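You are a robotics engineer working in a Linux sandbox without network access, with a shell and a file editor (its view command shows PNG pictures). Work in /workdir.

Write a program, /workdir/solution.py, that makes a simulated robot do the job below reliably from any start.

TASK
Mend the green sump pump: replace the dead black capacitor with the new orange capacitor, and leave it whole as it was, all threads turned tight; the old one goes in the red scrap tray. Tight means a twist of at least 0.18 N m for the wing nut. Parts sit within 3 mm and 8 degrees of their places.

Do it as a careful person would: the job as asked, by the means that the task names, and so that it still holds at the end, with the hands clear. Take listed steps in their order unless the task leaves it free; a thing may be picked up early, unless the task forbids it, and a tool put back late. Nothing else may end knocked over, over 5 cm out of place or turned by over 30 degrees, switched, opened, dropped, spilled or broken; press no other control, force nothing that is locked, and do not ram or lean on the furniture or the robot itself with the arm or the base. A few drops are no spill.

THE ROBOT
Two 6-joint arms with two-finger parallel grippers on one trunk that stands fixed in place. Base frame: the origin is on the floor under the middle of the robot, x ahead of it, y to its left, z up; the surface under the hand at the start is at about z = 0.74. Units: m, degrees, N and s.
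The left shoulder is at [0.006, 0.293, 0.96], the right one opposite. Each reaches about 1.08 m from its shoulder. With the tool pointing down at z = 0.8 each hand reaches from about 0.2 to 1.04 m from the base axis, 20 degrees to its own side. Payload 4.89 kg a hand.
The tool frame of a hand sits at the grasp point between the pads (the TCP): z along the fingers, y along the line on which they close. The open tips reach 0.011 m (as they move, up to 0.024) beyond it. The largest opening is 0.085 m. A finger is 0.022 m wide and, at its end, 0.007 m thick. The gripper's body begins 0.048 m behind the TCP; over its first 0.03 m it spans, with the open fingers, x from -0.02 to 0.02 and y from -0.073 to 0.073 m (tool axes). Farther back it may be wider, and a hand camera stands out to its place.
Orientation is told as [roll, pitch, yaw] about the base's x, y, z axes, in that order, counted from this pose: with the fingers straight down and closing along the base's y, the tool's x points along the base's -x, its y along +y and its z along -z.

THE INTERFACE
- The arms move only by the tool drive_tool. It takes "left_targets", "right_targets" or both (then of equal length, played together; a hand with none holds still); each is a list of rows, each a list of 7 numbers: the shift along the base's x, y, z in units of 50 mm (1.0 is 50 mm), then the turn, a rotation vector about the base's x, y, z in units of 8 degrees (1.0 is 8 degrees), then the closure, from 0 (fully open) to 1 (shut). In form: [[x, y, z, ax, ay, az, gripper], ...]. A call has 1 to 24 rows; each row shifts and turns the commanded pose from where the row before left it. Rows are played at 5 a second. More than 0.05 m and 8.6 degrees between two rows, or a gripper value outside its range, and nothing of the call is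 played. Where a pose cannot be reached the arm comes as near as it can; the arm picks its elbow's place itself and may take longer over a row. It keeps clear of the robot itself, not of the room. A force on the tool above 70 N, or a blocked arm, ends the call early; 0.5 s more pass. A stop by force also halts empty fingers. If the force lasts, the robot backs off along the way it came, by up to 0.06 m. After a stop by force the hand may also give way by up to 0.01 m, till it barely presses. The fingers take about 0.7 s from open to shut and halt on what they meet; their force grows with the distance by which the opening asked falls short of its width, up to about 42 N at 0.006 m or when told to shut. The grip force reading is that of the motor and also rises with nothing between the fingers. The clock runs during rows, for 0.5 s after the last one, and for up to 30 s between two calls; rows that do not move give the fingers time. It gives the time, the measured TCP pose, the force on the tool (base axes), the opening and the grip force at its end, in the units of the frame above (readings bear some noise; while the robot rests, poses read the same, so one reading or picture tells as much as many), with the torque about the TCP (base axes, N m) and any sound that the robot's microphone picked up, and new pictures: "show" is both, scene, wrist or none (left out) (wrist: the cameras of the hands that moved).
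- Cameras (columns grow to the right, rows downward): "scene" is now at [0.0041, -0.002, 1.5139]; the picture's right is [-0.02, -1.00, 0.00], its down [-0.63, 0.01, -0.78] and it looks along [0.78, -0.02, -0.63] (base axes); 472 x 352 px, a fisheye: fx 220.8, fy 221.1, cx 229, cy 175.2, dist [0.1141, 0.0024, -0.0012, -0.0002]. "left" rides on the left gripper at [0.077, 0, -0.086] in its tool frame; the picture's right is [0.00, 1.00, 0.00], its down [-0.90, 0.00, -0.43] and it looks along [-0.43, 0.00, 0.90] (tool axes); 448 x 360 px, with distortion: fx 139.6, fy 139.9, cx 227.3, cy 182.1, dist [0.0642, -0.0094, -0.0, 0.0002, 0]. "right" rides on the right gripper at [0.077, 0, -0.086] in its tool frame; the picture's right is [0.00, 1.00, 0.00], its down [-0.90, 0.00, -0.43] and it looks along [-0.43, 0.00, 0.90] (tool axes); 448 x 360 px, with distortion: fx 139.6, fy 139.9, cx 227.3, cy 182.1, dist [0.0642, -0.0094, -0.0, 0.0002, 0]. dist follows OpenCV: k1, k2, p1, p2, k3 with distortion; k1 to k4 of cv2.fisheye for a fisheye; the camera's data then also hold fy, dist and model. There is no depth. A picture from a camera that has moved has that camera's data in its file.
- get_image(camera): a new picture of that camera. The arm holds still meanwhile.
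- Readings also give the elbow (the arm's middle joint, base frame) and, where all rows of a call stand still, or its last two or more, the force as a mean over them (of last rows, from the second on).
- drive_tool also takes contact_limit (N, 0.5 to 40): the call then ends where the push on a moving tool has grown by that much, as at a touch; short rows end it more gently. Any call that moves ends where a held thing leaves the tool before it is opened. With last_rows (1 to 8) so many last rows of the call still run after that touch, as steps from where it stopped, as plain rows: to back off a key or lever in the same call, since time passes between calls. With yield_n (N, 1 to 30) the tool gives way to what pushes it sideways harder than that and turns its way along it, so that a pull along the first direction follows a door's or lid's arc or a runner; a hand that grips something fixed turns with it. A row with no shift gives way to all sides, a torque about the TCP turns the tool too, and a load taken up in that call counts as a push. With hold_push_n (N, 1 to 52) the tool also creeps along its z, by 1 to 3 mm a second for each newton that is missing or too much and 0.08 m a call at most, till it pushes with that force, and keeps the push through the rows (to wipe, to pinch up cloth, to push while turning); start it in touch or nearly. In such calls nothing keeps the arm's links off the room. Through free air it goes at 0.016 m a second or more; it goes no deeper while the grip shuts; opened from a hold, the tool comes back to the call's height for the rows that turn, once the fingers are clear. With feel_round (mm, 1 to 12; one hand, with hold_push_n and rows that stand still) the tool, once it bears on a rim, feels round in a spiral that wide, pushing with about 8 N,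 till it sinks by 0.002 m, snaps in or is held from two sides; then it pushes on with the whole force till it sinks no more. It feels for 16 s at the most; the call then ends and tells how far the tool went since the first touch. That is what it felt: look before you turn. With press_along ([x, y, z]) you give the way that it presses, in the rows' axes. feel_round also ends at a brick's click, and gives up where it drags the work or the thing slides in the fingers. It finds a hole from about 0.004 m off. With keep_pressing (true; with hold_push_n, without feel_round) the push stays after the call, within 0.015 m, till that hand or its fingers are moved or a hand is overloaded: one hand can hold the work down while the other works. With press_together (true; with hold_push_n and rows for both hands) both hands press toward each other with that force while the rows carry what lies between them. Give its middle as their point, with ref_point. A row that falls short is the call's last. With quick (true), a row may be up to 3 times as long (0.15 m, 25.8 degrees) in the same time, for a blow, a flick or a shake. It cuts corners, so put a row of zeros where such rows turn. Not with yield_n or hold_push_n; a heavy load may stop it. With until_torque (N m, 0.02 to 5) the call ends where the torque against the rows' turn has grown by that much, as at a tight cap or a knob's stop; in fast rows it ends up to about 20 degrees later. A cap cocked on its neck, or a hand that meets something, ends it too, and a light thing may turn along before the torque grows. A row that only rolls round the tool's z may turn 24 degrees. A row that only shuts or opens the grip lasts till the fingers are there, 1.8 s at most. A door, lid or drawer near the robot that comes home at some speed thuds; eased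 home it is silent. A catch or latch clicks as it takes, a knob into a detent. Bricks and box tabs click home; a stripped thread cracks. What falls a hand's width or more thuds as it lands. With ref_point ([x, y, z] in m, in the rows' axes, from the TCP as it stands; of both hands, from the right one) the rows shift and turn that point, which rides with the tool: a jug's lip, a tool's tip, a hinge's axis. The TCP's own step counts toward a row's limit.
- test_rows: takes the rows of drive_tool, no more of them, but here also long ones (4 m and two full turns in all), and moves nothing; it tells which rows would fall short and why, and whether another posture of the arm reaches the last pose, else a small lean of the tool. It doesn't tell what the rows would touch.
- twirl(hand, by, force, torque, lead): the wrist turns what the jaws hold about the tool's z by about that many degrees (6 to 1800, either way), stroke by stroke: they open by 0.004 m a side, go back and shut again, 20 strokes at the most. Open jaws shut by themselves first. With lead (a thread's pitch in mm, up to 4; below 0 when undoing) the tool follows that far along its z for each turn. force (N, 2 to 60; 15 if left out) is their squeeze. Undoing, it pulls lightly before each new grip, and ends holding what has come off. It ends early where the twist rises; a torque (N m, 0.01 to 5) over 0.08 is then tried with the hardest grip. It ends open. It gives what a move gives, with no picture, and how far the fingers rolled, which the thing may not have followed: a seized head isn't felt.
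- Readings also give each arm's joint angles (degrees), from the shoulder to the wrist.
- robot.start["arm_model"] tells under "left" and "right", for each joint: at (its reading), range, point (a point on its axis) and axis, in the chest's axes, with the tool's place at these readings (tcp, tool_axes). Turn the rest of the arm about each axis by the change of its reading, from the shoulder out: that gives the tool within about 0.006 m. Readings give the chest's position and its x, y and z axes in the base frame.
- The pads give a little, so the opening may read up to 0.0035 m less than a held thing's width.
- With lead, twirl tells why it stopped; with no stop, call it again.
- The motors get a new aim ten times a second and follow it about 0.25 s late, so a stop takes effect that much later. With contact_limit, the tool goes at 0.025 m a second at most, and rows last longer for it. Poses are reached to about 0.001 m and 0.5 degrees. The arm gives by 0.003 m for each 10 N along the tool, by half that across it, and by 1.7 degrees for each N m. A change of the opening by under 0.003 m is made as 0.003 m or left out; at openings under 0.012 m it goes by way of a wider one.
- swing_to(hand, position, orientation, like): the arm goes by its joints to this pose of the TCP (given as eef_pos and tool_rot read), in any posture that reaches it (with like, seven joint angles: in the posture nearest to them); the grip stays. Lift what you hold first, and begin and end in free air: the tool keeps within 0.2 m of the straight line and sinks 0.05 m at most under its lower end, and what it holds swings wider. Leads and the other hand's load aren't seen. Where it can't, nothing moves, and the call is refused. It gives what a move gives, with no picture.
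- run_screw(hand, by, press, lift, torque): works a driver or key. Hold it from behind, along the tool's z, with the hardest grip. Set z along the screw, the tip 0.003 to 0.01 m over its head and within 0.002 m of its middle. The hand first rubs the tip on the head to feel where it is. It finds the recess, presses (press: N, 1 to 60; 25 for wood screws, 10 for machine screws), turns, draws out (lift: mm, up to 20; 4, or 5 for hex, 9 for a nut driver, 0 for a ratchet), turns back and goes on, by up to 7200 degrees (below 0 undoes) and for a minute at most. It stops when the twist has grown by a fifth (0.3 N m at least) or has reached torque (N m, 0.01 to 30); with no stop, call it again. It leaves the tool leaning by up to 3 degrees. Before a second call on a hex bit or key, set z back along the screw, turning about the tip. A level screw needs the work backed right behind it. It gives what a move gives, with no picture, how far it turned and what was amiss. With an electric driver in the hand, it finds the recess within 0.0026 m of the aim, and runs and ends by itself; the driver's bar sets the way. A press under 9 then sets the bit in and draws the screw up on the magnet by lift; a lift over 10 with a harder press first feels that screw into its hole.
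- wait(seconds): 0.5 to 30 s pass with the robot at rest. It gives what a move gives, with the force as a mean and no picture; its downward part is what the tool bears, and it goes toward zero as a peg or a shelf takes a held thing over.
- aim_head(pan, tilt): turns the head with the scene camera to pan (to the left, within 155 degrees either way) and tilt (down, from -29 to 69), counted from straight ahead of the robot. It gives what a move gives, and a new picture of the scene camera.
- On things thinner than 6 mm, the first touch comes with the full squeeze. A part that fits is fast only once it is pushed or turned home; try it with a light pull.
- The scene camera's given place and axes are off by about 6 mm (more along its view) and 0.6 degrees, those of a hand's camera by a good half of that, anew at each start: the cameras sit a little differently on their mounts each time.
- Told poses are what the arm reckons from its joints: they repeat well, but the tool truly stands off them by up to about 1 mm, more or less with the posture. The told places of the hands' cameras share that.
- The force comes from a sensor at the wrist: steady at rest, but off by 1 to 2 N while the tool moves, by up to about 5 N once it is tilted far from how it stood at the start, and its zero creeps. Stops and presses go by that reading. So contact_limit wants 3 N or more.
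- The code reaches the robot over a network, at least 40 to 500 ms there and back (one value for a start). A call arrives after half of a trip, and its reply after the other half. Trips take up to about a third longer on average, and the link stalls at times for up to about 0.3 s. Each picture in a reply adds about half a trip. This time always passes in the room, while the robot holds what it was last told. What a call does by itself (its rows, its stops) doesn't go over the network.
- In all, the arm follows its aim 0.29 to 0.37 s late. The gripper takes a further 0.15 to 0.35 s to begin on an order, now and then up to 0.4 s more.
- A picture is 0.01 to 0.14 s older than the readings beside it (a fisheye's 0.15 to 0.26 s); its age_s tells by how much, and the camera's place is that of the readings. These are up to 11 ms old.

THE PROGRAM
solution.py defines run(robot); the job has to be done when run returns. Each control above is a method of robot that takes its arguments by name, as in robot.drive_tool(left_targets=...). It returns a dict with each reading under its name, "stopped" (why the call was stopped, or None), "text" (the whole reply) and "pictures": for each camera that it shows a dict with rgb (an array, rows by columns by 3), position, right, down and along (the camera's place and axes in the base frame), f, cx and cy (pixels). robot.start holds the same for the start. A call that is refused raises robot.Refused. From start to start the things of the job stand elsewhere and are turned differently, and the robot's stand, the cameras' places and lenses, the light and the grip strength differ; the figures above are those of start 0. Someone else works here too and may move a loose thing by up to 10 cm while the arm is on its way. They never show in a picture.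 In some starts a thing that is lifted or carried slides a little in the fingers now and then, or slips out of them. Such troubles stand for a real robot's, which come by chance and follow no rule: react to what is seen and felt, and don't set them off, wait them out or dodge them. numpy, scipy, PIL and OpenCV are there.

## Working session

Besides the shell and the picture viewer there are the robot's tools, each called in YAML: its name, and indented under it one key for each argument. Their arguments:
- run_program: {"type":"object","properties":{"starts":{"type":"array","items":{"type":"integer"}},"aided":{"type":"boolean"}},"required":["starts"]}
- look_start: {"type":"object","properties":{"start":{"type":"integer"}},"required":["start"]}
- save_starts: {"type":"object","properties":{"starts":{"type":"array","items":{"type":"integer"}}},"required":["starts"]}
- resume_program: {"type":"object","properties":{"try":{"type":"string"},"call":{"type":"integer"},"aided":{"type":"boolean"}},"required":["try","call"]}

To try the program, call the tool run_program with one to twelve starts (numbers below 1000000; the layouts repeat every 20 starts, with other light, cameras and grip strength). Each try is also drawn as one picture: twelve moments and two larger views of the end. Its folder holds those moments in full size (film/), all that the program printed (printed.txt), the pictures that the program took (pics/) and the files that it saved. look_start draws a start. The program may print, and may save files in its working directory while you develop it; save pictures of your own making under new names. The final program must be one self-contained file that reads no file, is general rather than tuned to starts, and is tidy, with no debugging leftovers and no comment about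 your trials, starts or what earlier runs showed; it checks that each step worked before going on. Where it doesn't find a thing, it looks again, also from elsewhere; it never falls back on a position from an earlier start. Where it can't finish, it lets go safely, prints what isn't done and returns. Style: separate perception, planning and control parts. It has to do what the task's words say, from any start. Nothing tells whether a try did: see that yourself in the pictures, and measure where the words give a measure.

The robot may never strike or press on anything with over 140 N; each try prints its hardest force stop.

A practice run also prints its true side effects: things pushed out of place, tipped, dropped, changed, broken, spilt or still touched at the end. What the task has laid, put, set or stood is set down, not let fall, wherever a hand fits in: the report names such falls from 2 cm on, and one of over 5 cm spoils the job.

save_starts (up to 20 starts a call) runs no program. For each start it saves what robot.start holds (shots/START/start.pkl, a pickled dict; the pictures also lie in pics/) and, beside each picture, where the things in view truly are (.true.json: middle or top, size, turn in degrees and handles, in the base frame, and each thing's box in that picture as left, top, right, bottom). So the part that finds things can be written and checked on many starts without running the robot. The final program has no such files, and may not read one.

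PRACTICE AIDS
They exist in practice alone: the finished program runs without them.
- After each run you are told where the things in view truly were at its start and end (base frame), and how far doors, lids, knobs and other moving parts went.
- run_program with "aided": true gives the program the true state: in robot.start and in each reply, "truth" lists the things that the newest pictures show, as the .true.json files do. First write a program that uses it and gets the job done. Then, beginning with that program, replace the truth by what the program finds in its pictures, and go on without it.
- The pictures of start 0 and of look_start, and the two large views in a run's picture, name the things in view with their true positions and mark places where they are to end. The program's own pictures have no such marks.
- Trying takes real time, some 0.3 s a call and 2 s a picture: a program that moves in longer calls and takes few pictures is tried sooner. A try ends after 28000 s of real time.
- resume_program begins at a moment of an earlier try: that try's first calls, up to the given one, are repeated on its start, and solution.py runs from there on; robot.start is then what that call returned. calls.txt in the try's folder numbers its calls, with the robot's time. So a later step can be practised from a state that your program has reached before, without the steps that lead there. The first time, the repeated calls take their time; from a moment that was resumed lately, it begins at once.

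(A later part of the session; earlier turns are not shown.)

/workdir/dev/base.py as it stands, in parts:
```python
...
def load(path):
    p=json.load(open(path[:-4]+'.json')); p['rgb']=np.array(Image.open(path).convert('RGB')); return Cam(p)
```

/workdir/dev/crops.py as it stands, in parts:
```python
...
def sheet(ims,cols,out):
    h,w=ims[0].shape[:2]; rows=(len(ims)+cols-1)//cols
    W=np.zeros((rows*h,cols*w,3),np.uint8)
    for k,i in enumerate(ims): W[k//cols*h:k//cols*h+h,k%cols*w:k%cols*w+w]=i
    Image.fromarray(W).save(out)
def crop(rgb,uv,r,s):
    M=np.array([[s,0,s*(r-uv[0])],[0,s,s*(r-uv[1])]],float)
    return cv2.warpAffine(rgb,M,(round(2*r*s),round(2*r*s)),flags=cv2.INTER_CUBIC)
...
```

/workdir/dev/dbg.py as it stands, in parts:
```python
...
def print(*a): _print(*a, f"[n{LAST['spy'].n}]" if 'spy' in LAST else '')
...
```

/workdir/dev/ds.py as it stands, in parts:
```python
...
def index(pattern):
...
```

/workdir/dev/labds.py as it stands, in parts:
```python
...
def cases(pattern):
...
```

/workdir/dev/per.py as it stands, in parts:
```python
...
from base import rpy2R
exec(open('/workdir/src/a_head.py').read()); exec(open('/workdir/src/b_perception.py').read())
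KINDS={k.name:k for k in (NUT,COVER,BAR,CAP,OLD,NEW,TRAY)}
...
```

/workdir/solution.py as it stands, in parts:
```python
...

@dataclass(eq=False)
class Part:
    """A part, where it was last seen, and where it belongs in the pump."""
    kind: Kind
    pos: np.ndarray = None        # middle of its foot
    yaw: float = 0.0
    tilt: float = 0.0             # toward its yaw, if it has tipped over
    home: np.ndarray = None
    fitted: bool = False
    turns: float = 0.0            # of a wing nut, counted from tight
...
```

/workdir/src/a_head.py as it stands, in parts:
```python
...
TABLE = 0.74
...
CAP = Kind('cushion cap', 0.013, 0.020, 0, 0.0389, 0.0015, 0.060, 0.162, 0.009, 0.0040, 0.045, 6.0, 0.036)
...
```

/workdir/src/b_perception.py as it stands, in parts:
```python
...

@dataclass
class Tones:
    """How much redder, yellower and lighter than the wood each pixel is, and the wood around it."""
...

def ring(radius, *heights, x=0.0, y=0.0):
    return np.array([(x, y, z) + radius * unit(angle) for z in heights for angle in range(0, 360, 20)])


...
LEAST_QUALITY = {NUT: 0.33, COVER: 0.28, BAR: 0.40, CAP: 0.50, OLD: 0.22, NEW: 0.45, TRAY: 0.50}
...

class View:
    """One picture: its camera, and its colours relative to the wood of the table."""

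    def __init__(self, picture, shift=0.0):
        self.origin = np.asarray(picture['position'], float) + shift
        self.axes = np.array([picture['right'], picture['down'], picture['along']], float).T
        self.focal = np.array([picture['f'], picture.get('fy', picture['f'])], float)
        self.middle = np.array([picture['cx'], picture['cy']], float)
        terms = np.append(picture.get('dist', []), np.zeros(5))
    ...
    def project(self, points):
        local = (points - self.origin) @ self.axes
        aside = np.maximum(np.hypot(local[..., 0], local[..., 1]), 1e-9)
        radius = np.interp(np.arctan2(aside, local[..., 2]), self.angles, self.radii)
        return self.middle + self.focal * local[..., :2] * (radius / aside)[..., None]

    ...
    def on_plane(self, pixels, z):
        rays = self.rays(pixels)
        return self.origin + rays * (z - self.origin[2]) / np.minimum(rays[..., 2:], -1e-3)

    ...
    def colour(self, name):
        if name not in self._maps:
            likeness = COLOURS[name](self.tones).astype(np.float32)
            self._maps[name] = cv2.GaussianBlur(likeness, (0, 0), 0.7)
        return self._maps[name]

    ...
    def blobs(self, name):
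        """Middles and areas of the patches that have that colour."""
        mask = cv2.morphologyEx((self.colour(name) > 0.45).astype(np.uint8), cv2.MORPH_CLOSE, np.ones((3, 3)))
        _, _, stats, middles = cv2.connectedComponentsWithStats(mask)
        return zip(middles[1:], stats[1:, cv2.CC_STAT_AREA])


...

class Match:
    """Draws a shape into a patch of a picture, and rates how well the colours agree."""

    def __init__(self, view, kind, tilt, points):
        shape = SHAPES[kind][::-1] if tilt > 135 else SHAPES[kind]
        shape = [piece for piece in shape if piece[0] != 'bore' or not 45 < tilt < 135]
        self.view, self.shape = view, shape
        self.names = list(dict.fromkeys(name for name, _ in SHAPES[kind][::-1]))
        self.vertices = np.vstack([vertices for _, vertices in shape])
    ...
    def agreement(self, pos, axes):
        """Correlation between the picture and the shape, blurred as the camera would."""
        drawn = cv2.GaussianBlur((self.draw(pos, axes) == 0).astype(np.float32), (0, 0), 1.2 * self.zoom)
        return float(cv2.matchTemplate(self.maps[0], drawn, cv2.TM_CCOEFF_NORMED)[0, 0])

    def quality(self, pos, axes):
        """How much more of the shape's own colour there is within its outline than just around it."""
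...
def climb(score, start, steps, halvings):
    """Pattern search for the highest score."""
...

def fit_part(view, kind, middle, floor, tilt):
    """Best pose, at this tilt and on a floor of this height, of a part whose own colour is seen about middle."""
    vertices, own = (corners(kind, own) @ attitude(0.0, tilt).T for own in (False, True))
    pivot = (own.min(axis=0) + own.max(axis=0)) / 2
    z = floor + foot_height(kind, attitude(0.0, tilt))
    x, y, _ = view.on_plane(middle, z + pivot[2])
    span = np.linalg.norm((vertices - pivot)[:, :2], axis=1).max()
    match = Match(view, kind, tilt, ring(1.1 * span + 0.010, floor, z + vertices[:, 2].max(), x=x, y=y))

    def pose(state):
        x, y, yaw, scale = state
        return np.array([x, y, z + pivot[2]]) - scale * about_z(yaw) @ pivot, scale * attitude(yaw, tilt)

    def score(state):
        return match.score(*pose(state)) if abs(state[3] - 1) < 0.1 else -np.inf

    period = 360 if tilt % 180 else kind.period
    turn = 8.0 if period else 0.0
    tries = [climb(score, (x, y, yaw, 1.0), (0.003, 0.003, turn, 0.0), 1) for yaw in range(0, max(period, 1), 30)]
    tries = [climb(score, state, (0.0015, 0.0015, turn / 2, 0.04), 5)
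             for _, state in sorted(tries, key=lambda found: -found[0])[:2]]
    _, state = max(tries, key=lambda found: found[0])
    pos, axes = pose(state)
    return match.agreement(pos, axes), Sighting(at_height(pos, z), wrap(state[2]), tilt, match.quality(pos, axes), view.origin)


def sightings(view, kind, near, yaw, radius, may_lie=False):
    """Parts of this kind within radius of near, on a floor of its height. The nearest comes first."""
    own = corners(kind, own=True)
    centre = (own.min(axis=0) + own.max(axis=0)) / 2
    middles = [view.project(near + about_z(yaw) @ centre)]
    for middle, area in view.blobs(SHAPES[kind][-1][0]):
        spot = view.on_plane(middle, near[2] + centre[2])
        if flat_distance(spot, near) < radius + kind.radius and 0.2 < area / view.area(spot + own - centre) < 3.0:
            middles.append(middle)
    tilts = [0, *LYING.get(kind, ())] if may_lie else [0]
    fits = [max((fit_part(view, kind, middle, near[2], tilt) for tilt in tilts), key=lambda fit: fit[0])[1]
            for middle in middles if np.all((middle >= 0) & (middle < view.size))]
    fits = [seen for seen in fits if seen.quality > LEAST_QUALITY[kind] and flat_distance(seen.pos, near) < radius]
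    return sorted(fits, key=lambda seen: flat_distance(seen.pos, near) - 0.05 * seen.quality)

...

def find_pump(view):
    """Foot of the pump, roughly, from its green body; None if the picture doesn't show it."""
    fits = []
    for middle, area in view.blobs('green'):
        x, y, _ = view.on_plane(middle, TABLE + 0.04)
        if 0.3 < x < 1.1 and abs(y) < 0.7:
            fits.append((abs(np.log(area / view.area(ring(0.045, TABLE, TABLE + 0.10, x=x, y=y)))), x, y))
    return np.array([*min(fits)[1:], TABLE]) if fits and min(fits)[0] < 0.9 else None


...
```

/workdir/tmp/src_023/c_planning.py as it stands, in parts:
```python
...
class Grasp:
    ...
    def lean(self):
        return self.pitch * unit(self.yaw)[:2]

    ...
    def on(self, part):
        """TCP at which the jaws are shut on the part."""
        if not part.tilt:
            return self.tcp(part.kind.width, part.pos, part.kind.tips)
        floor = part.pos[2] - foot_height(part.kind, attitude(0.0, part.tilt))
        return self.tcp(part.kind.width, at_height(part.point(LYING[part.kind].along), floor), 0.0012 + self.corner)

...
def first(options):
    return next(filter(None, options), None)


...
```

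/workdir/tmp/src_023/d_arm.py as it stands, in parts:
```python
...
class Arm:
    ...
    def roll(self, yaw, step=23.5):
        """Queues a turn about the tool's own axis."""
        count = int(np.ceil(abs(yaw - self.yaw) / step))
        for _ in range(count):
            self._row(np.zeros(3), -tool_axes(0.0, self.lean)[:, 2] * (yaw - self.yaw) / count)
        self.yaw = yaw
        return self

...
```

View /workdir/tmp/m1.png

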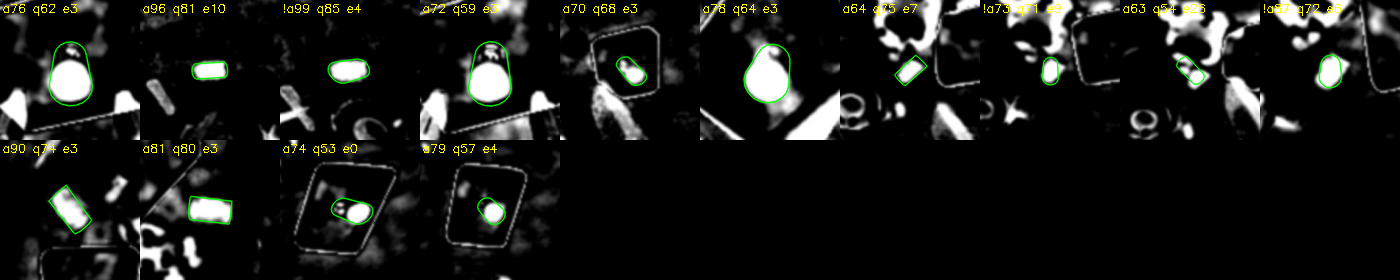

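```bash
cd /workdir && cat > dev/t15.py <<'E'
import sys; sys.path.insert(0,'/workdir/dev')
from labds import *
R={0:[],180:[]}
for e in index('02[234]_*'):
    T=[t for t in e['truth'] if 'cushion' in t['name']]
    if not T or e['cam']=='scene' or not(e['part'] and 'cushion' in e['part'][0]) or e['load']: continue
    t=T[0]; c=np.array(t['centre'])
    if c[2]>0.8 or t['tilt'] not in R: continue
    v=View(pic(e)); uv=v.project(c)
    if not np.all((uv>12)&(uv<v.size-12)): continue
    a,s=fit_part(v,CAP,uv,TABLE,0)
    if s.quality<0.5: continue
    def L(r):
        q=v.project(s.pos+ring(r,0.013)).astype(np.float32)
        return cv2.remap(v.tones.light,q[None,:,0],q[None,:,1],cv2.INTER_LINEAR)[0]
    al=np.array([L(r) for r in (0.002,0.005,0.008,0.011,0.0135)]); sym=(al+np.roll(al,9,axis=1))/2
    R[t['tilt']].append((np.linalg.norm(c-v.origin),al[:2].mean()-al[4].mean(),sym.std(),al.std()))
for k,r in R.items():
    r=np.array(r)
    for m in (r[:,0]<0.3,r[:,0]>=0.3): print(k,m.sum(),np.percentile(r[m],[0,50,95,100],axis=0).round(3).T.tolist())
E
python3 dev/t15.py
```

```text
0 77 [[0.14, 0.156, 0.169, 0.219], [-0.024, 0.002, 0.014, 0.015], [0.004, 0.009, 0.014, 0.017], [0.01, 0.034, 0.047, 0.057]]
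0 31 [[0.317, 0.417, 0.474, 0.518], [-0.028, -0.009, 0.006, 0.013], [0.004, 0.008, 0.011, 0.012], [0.006, 0.011, 0.013, 0.019]]
180 8 [[0.155, 0.196, 0.219, 0.219], [0.165, 0.207, 0.249, 0.253], [0.083, 0.096, 0.102, 0.103], [0.106, 0.124, 0.269, 0.296]]
180 8 [[0.4, 0.434, 0.482, 0.487], [-0.147, 0.116, 0.179, 0.192], [0.029, 0.059, 0.079, 0.079], [0.058, 0.101, 0.148, 0.149]]
```

```bash
cd /workdir && python3 - <<'E'
import json,glob,numpy as np
seen={}
for d in sorted(glob.glob('shots/*'),key=lambda d:int(d.split('/')[1]))[:20]:
    T=[]
    for f in glob.glob(d+'/**/*.true.json',recursive=True):
        j=json.load(open(f)); T+= j if isinstance(j,list) else j.get('things',[])
    cov=[t for t in T if 'cover' in t['name']]
    if not cov: continue
    C=np.array(cov[0]['handles'][0][:2])
    for t in T:
        if 'centre' in t: seen.setdefault(t['name'],set()).add((*np.round(np.array(t['centre'][:2])-C,2).tolist(),tuple(t.get('size',())),round(t['yaw'])))
for k,v in seen.items():
    v=sorted(v); a=np.array([x[:2] for x in v]); print(k,len(v),a.min(0),a.max(0),v[0][2],sorted({x[3] for x in v})[::max(1,len(v)//3)])
print(T[0])
E
```

```text
new orange capacitor 20 [-0.15 -0.2 ] [0.19 0.13] (0.03, 0.03, 0.055) [-179, 0, 35, 150]
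sump pump cover 1 [0.01 0.  ] [0.01 0.  ] (0.137, 0.132, 0.092) [-90]
wing nut 3 [-0.03 -0.06] [0.07 0.06] (0.032, 0.015, 0.02) [-90]
casing tube 1 [0.01 0.41] [0.01 0.41] (0.06, 0.06, 0.137) [-90]
red scrap tray 4 [-0.13  0.21] [-0.06  0.23] (0.11, 0.14, 0.03) [-110, -95, -80, -75]
green sump pump 1 [ 0.01 -0.01] [ 0.01 -0.01] (0.186, 0.141, 0.192) [-90]
{'name': 'new orange capacitor', 'centre': [0.492, -0.009, 0.767], 'size': [0.03, 0.03, 0.055], 'yaw': 99.0, 'tilt': 0, 'foot_top_z': [0.74, 0.795], 'box': [151, 285, 162, 300]}
```

View /workdir/runs/024_start105/pics/005_left.png

```text
The path /workdir/runs/024_start105/pics/005_left.png does not exist. Please provide a valid path.
```

```bash
cd /workdir && python3 - <<'E'
import sys; sys.path.insert(0,'dev')
from labds import *
K=cases('024_*'); ims=[]
for run in ('024_start105','024_start103','024_start100'):
    c=[c for c in K if c['run']==run][0]; C=c['C']
    es=[e for e in c['D'] if e['cam']!='scene'][:1]+[e for e in c['D'] if e['cam']=='scene'][:1]
    for e in es:
        p=pic(e); v=View(p); im=np.zeros((360,472,3),np.uint8); im[:p['rgb'].shape[0],:p['rgb'].shape[1]]=p['rgb']
        for a,b in (((0.2,-0.6),(0.2,0.375)),((-0.4,0.375),(0.2,0.375)),((-0.4,-0.6),(-0.4,0.375)),((-0.4,-0.45),(0.2,-0.45))):
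            q=v.project(C+np.linspace((*a,0),(*b,0),20)); cv2.polylines(im,[np.rint(q).astype(np.int32)],False,(0,255,0),1)
        ims.append(im)
sheet(ims[::2]+ims[1::2],3,'tmp/m1.png')
E
```

```text
(no output)
```

View /workdir/tmp/m1.png

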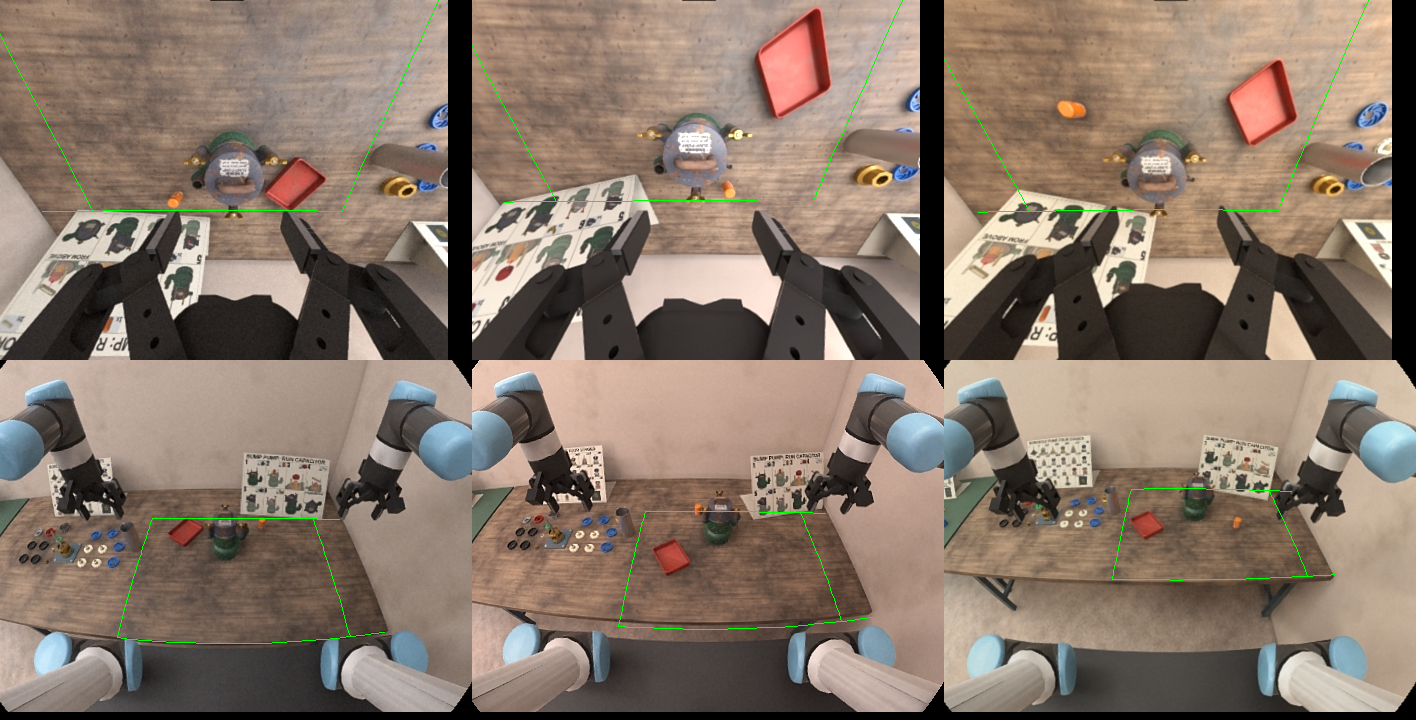

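```bash
cd /workdir && cat > src/a_head.py <<'E'
"""Replaces the run capacitor of the sump pump and puts the pump together again.

The file has four parts: what is known of the robot and the pump, perception (pictures to poses),
planning (grasps, parking places, routes) and control (arm motions and the steps of the job).
Lengths are in metres and angles in degrees, in the robot's base frame unless said otherwise.
"""
from dataclasses import dataclass, replace
from itertools import permutations, product

import cv2
import numpy as np
from scipy.spatial.transform import Rotation

# ======================================================================================
# Geometry
# ======================================================================================

UP = np.array([0.0, 0.0, 1.0])


def wrap(angle, period=360.0):
    return (angle + period / 2) % period - period / 2


def unit(angle):
    return np.array([np.cos(np.radians(angle)), np.sin(np.radians(angle)), 0.0])


def bearing(vector):
    return float(np.degrees(np.arctan2(vector[1], vector[0])))


def flat_distance(a, b):
    return float(np.hypot(a[0] - b[0], a[1] - b[1]))


def at_height(point, z):
    return np.array([point[0], point[1], z], float)


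def about_z(angle):
    cos, sin, _ = unit(angle)
    return np.array([[cos, -sin, 0.0], [sin, cos, 0.0], [0.0, 0.0, 1.0]])


def attitude(yaw, tilt):
    """Axes of a part that is turned by yaw and has tipped that way by tilt."""
    cos, sin, _ = unit(tilt)
    return about_z(yaw) @ np.array([[cos, 0.0, sin], [0.0, 1.0, 0.0], [-sin, 0.0, cos]])


def tool_axes(yaw, lean=(0.0, 0.0)):
    """Axes of a tool that is rolled by yaw and whose fingers lean along the level vector lean."""
    tilt = Rotation.from_rotvec([lean[1], -lean[0], 0.0], degrees=True).as_matrix()
    return tilt @ about_z(yaw) @ np.diag([-1.0, 1.0, -1.0])


def ring(radius, *heights, x=0.0, y=0.0):
    return np.array([(x, y, z) + radius * unit(angle) for z in heights for angle in range(0, 360, 20)])


def block(xs, ys, zs):
    return np.array(list(product(xs, ys, zs)), float)


# ======================================================================================
# What is known of the robot and of the pump
# ======================================================================================

TABLE = 0.74
FULL_OPENING = 0.085
ARM_AXIS = {'left': np.array([0.06, 0.42]), 'right': np.array([0.06, -0.42])}
REST = {'left': np.array([0.36, 0.31, 1.17]), 'right': np.array([0.36, -0.31, 1.17])}
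ROLL_RANGE = 168.0
WRIST = 0.242             # from the TCP back to the middle of the wrist


def fingertip_reach(opening):
    """How far the fingertips stand beyond the TCP."""
    return float(np.interp(opening, [0, 0.015, 0.032, 0.05, 0.085], [0.024, 0.0243, 0.0235, 0.0207, 0.0108]))


@dataclass(frozen=True)
class Kind:
    """Measures of one kind of part. Its yaw is that of the axis along which the pads lie."""
    name: str
    height: float
    radius: float           # of its footprint
    period: float           # turn after which it looks the same; 0 for a round part
    width: float = 0.0      # between the pads
    tips: float = 0.0       # height of the fingertips over its foot when it is gripped
    opening: float = 0.0    # of the jaws on the way down
    seat: float = 0.0       # height of its foot over the table when it is in the pump
    entry: float = 0.0      # how far over that it first meets the pump
    play: float = 0.0       # a touch within this height of the seat means that it has gone in
    draw: float = 0.0       # straight lift that takes it clear of the pump
    press: float = 0.0      # N with which it is pushed home
    squeeze: float = 0.0    # opening that is asked to grip it; more than 0 for a part that gives


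NUT = Kind('wing nut', 0.020, 0.016, 180, 0.0316, 0.0020, 0.048, 0.186, 0.006, 0.0025, 0.030)
COVER = Kind('cover', 0.0893, 0.080, 360, 0.0116, 0.0605, 0.066, 0.132, 0.060, 0.0120, 0.075, 8.0)
BAR = Kind('clamp bar', 0.008, 0.040, 180, 0.0139, 0.0012, 0.034, 0.175, 0.008, 0.0055, 0.030, 34.0)
CAP = Kind('cushion cap', 0.013, 0.020, 0, 0.0389, 0.0015, 0.060, 0.162, 0.009, 0.0040, 0.045, 6.0, 0.036)
OLD = Kind('dead capacitor', 0.055, 0.015, 0, 0.0297, 0.0260, 0.050, 0.116, 0.020, 0.0100, 0.090)
NEW = Kind('new capacitor', 0.055, 0.015, 0, 0.0297, 0.0260, 0.050, 0.116, 0.020, 0.0100, 0.090, 14.0)
TRAY = Kind('scrap tray', 0.030, 0.088, 180)

STUD_CIRCLE = 0.068
STUD_TURNS = 6.0          # turns of a wing nut between tight and free
PITCH = 0.001
NUT_TIGHT = NUT.seat - STUD_TURNS * PITCH
TIGHT_TORQUE = 0.30       # N m, well over the 0.18 that is asked
DECK = COVER.seat         # height of the open pump's top
LID = 0.057               # height of the cover's flat top over its foot
TRAY_FLOOR = 0.004
TRAY_HALF = np.array([0.052, 0.067])
WORK_AREA = np.array([[-0.42, -0.50], [0.21, 0.355]])     # corners of this job's share of the bench, from the pump


@dataclass(frozen=True)
class Lying:
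    """How a part that has tipped over is gripped, and turned toward upright."""
    along: float            # how far from its foot the jaws take it
    pitches: tuple = ()     # of the hand, at the grip and at the release


# By kind and tilt.
LYING = {NUT: {98: Lying(0.016, (8.0, -58.0)), 180: Lying(0.016, (0.0, -45.0))},
         CAP: {90: Lying(0.009, (35.0, -55.0)), 180: Lying(0.0065, (35.0, -55.0))},
         NEW: {90: Lying(0.036, (35.0, -55.0)), 180: Lying(0.022, (35.0, -55.0))},
         OLD: {90: Lying(0.028)}}

WING = ((0.0045, 0.002), (0.0075, 0.002), (0.0158, 0.0135), (0.0158, 0.020), (0.011, 0.020), (0.0045, 0.010))
HANDLE = ((0.033, LID), (0.030, 0.075), (0.020, 0.087), (0.008, 0.091))

# Each part as convex pieces of one colour, from its foot up. The last gives its own colour.
SHAPES = {
    NUT: [('bore', ring(0.0028, 0.0)), ('brass', np.vstack([ring(0.0075, 0.0), ring(0.0055, 0.010)])),
          ('bore', ring(0.0028, 0.010)),
          *(('brass', np.vstack([block((-0.00175, 0.00175), [side * y], [z]) for y, z in WING])) for side in (1, -1))],
    COVER: [*(('hole', STUD_CIRCLE * unit(angle) + ring(0.0036, 0.048)) for angle in (30, 150, 270)),
            ('steel', ring(0.047, LID)),
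            ('rust', np.vstack([block((-x, x), (-0.0055, 0.0055), [z]) for x, z in HANDLE])),
            ('white', block((-0.023, 0.023), (0.0095, 0.0375), [LID]))],
    BAR: [('white', np.vstack([ring(0.007, 0.008, x=x) for x in (-0.033, 0.033)]))],
    CAP: [('red', ring(0.0195, 0.0, 0.013))],
    OLD: [('black', ring(0.015, 0.0, 0.055))],
    NEW: [('silver', np.vstack([ring(0.013, 0.0), ring(0.015, 0.003)])), ('orange', ring(0.015, 0.003, 0.055))],
    TRAY: [('red', block((-0.055, 0.055), (-0.070, 0.070), (0.0, 0.030)))],
}


def corners(kind, own=False):
    """All corners of a part's shape, or only those of the pieces that have its own colour."""
    return np.vstack([piece for name, piece in SHAPES[kind] if not own or name == SHAPES[kind][-1][0]])


def foot_height(kind, axes):
    """Height over the floor of the foot of a part that rests on it with these axes."""
    return max(0.0, -(corners(kind) @ axes[2]).min())


@dataclass(eq=False)
class Pose:
    """Where a thing of some kind is."""
    kind: Kind
    pos: np.ndarray = None        # middle of its foot
    yaw: float = 0.0
    tilt: float = 0               # toward its yaw, if it has tipped over

    @property
    def axes(self):
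        return attitude(self.yaw, self.tilt)

    def point(self, along):
        """The point on its axis that is so far from its foot."""
        return self.pos + self.axes[:, 2] * along

    @property
    def middle(self):
        return self.point(self.kind.height / 2)

    @property
    def base(self):
        """The point under its middle on what it rests on."""
        return at_height(self.middle, self.pos[2] - foot_height(self.kind, self.axes))

    @property
    def top(self):
        return self.base[2] + max(self.kind.height, 2 * self.kind.radius if self.tilt % 180 else 0.0)

    @property
    def aloft(self):
        """Tells whether it is in or on the pump, or on another part."""
        return self.base[2] > TABLE + 0.03

    @property
    def period(self):
        return 360 if self.tilt % 180 else self.kind.period


@dataclass(eq=False)
class Part(Pose):
    """A part, where it was last seen, and where it belongs in the pump."""
    home: np.ndarray = None
    fitted: bool = False
    turns: float = 0.0            # of a wing nut, counted from tight

    def adopt(self, pose):
        self.pos, self.yaw, self.tilt = pose.pos, pose.yaw, pose.tilt


class Failure(Exception):
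    """The job can't be finished."""


class Mishap(Exception):
    """A step went wrong and may be tried again."""


E
python3 - <<'E'
p='/workdir/src/b_perception.py'; s=open(p).read()
a=s.index("def ring("); b=s.index("class View:")
s=s[:a].rstrip('\n')+"\nLEAST_QUALITY = {NUT: 0.30, COVER: 0.28, BAR: 0.40, CAP: 0.50, OLD: 0.42, NEW: 0.40, TRAY: 0.50}\n\n\n"+s[b:]
a=s.index("@dataclass\nclass Sighting"); b=s.index("class Match:")
s=s[:a]+'''@dataclass(eq=False)
class Sighting(Pose):
    """A part as a picture shows it."""
    quality: float = 0.0        # how well it stands out
    agreement: float = 0.0      # how well its outline fits
    eye: np.ndarray = None      # where the camera was


'''+s[b:]
a=s.index("def fit_part("); b=s.index("def find_pump(")
s=s[:a]+'''def fit_part(view, kind, middle, floor, tilt):
    """Best pose, at this tilt and on a floor of this height, of a part whose own colour is seen about middle."""
    vertices, own = (corners(kind, own) @ attitude(0.0, tilt).T for own in (False, True))
    pivot = (own.min(axis=0) + own.max(axis=0)) / 2
    z = floor + foot_height(kind, attitude(0.0, tilt))
    x, y, _ = view.on_plane(middle, z + pivot[2])
    span = np.linalg.norm((vertices - pivot)[:, :2], axis=1).max()
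    match = Match(view, kind, tilt, ring(1.1 * span + 0.010, floor, z + vertices[:, 2].max(), x=x, y=y))

    def pose(state):
        x, y, yaw, scale = state
        return np.array([x, y, z + pivot[2]]) - scale * about_z(yaw) @ pivot, scale * attitude(yaw, tilt)

    def score(state):
        return match.score(*pose(state)) if abs(state[3] - 1) < 0.1 else -np.inf

    period = Pose(kind, tilt=tilt).period
    turn = 8.0 if period else 0.0
    tries = [climb(score, (x, y, yaw, 1.0), (0.003, 0.003, turn, 0.0), 1) for yaw in range(0, max(period, 1), 30)]
    tries = [climb(score, state, (0.0015, 0.0015, turn / 2, 0.04), 5)
             for _, state in sorted(tries, key=lambda found: -found[0])[:2]]
    _, state = max(tries, key=lambda found: found[0])
    pos, axes = pose(state)
    seen = Sighting(kind, at_height(pos, z), wrap(state[2]), tilt,
                    match.quality(pos, axes), match.agreement(pos, axes), view.origin)
    return right_way_round(view, seen) if kind is CAP else seen


def right_way_round(view, cap):
    """The cap as it was fitted, or end for end: its foot is hollow and shaded, its top is evenly lit."""
    foot_shows = (view.origin - cap.middle) @ cap.axes[:, 2] < 0
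    rings = np.array([ring(radius, 0.0 if foot_shows else CAP.height) for radius in np.linspace(0.002, 0.0135, 5)])
    pixels = view.project(cap.pos + rings @ cap.axes.T).astype(np.float32)
    light = cv2.remap(view.tones.light, pixels, None, cv2.INTER_LINEAR)
    hollow = (light + np.roll(light, light.shape[1] // 2, axis=1)).std() > 0.06
    if hollow == foot_shows:
        return cap
    return replace(cap, pos=cap.point(CAP.height), yaw=wrap(cap.yaw + 180), tilt=180 - cap.tilt)


def sightings(view, kind, near, yaw, radius, may_lie=False):
    """Each way to see a part of this kind within radius of near, on a floor of its height. The likeliest is first."""
    own = corners(kind, own=True)
    centre = (own.min(axis=0) + own.max(axis=0)) / 2
    middles = [view.project(near + about_z(yaw) @ centre)]
    for middle, area in view.blobs(SHAPES[kind][-1][0]):
        spot = view.on_plane(middle, near[2] + centre[2])
        if flat_distance(spot, near) < radius + kind.radius and 0.2 < area / view.area(spot + own - centre) < 3.0:
            middles.append(middle)
    tilts = [0, *LYING.get(kind, ())] if may_lie else [0]
    fits = [fit_part(view, kind, middle, near[2], tilt)
            for middle in middles if np.all((middle >= 0) & (middle < view.size)) for tilt in tilts]
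    fits = [seen for seen in fits if seen.quality > LEAST_QUALITY[kind] and flat_distance(seen.middle, near) < radius]
    return sorted(fits, key=lambda seen: flat_distance(seen.middle, near) - 0.05 * seen.quality - seen.agreement)


def best_pair(seen):
    """The two sightings from different places that bear each other out best, as (merit, better, other)."""
    def worth(sighting):
        return sighting.agreement + (sighting.quality - np.linalg.norm(sighting.pos - sighting.eye)) / 4

    pairs = [(0.6 * worth(a) + 0.4 * worth(b) - 5 * flat_distance(a.middle, b.middle), a, b)
             for a, b in permutations(seen, 2)
             if np.linalg.norm(a.eye - b.eye) > 0.08 and a.tilt == b.tilt and np.linalg.norm(a.base - b.base) < 0.025]
    return max(pairs, key=lambda pair: pair[0], default=(0.0, None, None))


def triangulated(one, other):
    """The first sighting, moved along its line of sight to where that comes nearest to the other's."""
    rays = np.array([one.middle - one.eye, other.eye - other.middle]).T
    share = np.linalg.lstsq(rays, other.eye - one.eye, rcond=None)[0][0]
    return replace(one, pos=one.pos + (share - 1) * rays[:, 0])


def merged(one, one_axes, other, other_axes):
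    """One sighting from two between which the hand has rolled, and the camera's offset in the tool's frame."""
    offset = np.append(np.linalg.solve((one_axes - other_axes)[:2, :2], (one.pos - other.pos)[:2]), 0.0)
    pos = at_height(other.pos - other_axes @ offset, other.pos[2])
    return replace(other, pos=pos, yaw=other.yaw + wrap(one.yaw - other.yaw, other.period or 360) / 2), offset


'''+s[b:]
open(p,'w').write(s)
E
cat > dev/t16.py <<'E'
# offline search on the lab's far pictures
import sys; sys.path.insert(0,'/workdir/dev')
from labds import *
K=cases(sys.argv[1]); V={}
for c in K:
    kind=c['kind']; C=c['C']; out=[]
    if sys.argv[2] not in kind.name: continue
    if c['p'][2]<0.7: continue
    vs=[View(pic(e)) for e in c['far']]
    others=[t for e in c['far'] for t in e['truth'] if 'centre' in t and np.linalg.norm(np.array(t['centre'])-c['p'])>0.004 and any(k in t['name'] for k in ('nut','cover','bar','cap'))]
    levels=[(C+(-0.1,-0.07,0),0.5),(C+UP*(0.189 if kind is NUT else 0.15),0.09)]
    res=[]
    for near,r in levels:
        seen=[s for v in vs for s in sightings(v,kind,near,0.0,r,True)]
        seen=[s for s in seen if np.all((s.middle-C)[:2]>WORK_AREA[0]) and np.all((s.middle-C)[:2]<WORK_AREA[1]) and (s.aloft or flat_distance(s.middle,C)>0.055)]
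        seen=[s for s in seen if not any(flat_distance(s.middle,t['centre'])<(0.06 if 'cover' in t['name'] else 0.025) and (t['centre'][2]>0.83)==s.aloft and (not s.aloft or 'nut' in t['name'] and kind is NUT) for t in others)]
        isT=lambda s: flat_distance(s.middle,c['p'])<0.03 and s.aloft==(c['p'][2]>0.83)
        m,a,b=best_pair([s for s in seen if isT(s)])
        if a:
            if a.aloft: a=triangulated(a,b)
            res.append(f"T{m:.2f} e{flat_distance(a.middle,c['p'])*1000:.0f}"+(f" z{(a.middle-c['p'])[2]*1000:.0f}" if a.aloft else '')+(f" t{a.tilt}!" if abs(a.tilt-c['tilt'])>20 else ''))
        m,a,b=best_pair([s for s in seen if not isT(s)])
        if a: res.append(f"F{m:.2f}@{np.round(a.middle-C,2).tolist()}")
    print(c['run'][-3:],kind.name[:5],c['tilt'],f"r{flat_distance(c['p'],C):.2f}",'UP' if c['p'][2]>0.83 else '',' '.join(res))
E
time python3 dev/t16.py '024_*' ''
```

```text
100 wing  98 r0.34  T1.06 e7
100 wing  180 r0.36  T1.02 e5 F0.82@[-0.09, -0.23, 0.01]
100 wing  0 r0.21  T1.04 e6
100 clamp 0 r0.19  T0.99 e6
100 cushi 180 r0.33  T1.11 e7
100 new c 0 r0.11  T1.01 e6
101 wing  0 r0.21  T0.98 e3
101 wing  0 r0.21  T0.99 e4 F0.47@[0.03, -0.06, 0.01]
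101 wing  180 r0.12  T1.01 e4
101 cover 0 r0.19  T0.80 e10
101 clamp 0 r0.13  T1.02 e4
101 cushi 15 r0.00 UP T1.09 e7 z-13 t90!
102 wing  98 r0.35  T0.98 e6 F0.65@[-0.05, -0.02, 0.01]
102 wing  0 r0.21  T1.00 e5 F0.60@[-0.06, -0.01, 0.01]
102 wing  98 r0.11  T0.99 e5 F0.64@[-0.05, -0.02, 0.01]
102 cover 0 r0.27  T0.68 e14
102 clamp 0 r0.28  T1.00 e7
102 cushi 0 r0.15  T0.93 e5
102 dead  0 r0.22  T0.90 e2
103 wing  0 r0.10  T0.84 e5 t98! F0.77@[0.19, 0.09, 0.01]
103 wing  98 r0.11  T0.92 e3 F0.82@[0.2, 0.09, 0.01]
103 wing  180 r0.19  T1.01 e6 F0.91@[0.19, 0.09, 0.01]
103 cover 26 r0.02 UP T0.18 e10 z5 t0!
104 wing  19 r0.05 UP T1.02 e8 z-2
104 wing  0 r0.21  T1.00 e6 F0.51@[0.01, -0.06, 0.01]
104 wing  98 r0.12  F0.51@[0.01, -0.06, 0.01]
104 cover 0 r0.01 UP 
105 wing  98 r0.25  T1.06 e4
105 wing  180 r0.24  T0.79 e4
105 wing  0 r0.08  T0.72 e5
105 cover 0 r0.20  T0.81 e9 F0.11@[-0.03, 0.01, 0.19]
105 clamp 0 r0.00 UP T0.80 e25 z-28
106 wing  0 r0.23  T1.00 e5 F0.58@[0.1, -0.11, 0.01]
106 wing  0 r0.21  T1.01 e3
106 wing  0 r0.16  T0.97 e3
106 cover 17 r0.13  
106 clamp 180 r0.26  T1.03 e4 t0!
106 cushi 180 r0.25  T1.10 e5
106 dead  90 r0.11  T0.64 e11 t0! F0.68@[-0.14, 0.19, 0.03]
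106 new c 90 r0.13  
107 wing  0 r0.21  T1.03 e4 F0.62@[-0.06, -0.01, 0.01]
107 wing  0 r0.15  T1.01 e6 F0.46@[-0.05, 0.02, 0.01]
107 wing  0 r0.13  T1.01 e3 F0.43@[-0.05, -0.0, 0.01]
107 cover 0 r0.16  
107 clamp 0 r0.19  T1.00 e4
107 cushi 0 r0.00 UP T1.08 e8 z-17 t90!
108 wing  0 r0.33  T1.02 e4
108 wing  98 r0.35  T1.07 e2
108 wing  98 r0.10  T1.04 e4 F0.53@[0.02, -0.07, 0.01]
108 cover 0 r0.18  T0.80 e12
108 clamp 0 r0.24  T1.00 e3
108 cushi 0 r0.21  T1.10 e4
108 dead  0 r0.27  T0.82 e8
108 new c 90 r0.14  T1.04 e1 F0.67@[-0.16, 0.28, 0.02]
109 wing  0 r0.21  T1.01 e6 t180!
109 wing  0 r0.21  T0.97 e3
109 wing  180 r0.11  T1.01 e4 F0.55@[-0.05, 0.02, 0.01]
109 cover 144 r0.19  F0.15@[-0.01, -0.03, 0.19]
109 clamp 90 r0.07  T0.93 e6 t0!
109 cushi 0 r0.14  T0.88 e4
109 dead  89 r0.02 UP 
110 wing  98 r0.22  T1.03 e2
110 wing  0 r0.07 UP F0.53@[0.1, -0.11, 0.01] T1.03 e2 z-1
110 wing  0 r0.21  T0.98 e5
110 cover 0 r0.01 UP F0.38@[-0.02, -0.0, 0.19]
111 wing  0 r0.07 UP T1.02 e4 z4
111 wing  0 r0.18  T1.02 e4 F0.42@[0.14, -0.19, 0.01]
111 wing  98 r0.23  T1.02 e3
111 cover 0 r0.19  T0.80 e11
111 clamp 180 r0.05 UP T0.89 e6 z4 t0!
real	3m25.263s
user	3m22.168s
sys	0m0.408s
```

```bash
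cd /workdir && python3 - <<'E'
import sys; sys.path.insert(0,'dev')
from labds import *
K=cases('024_*'); rows=[[],[]]
for run,kind,col,z in (('107',COVER,'white',TABLE),('106',COVER,'white',TABLE),('109',OLD,'black',TABLE+DECK)):
    c=[c for c in K if c['run'].endswith(run) and c['kind'] is kind][0]
    for e in c['far']:
        p=pic(e); v=View(p); uv=v.project(c['p'])
        S=sightings(v,kind,at_height(c['p'],z),0,0.05,True)
        a=crop(p['rgb'],uv,40,1.9); cv2.putText(a,f'q{S[0].quality:.2f} a{S[0].agreement:.2f}' if S else '-',(2,12),0,0.4,(255,255,0),1)
        rows[0].append(a); rows[1].append(crop(np.dstack([np.uint8(v.colour(col)*255)]*3),uv,40,1.9))
sheet(rows[0]+rows[1],9,'tmp/m1.png')
E
```

```text
(no output)
```

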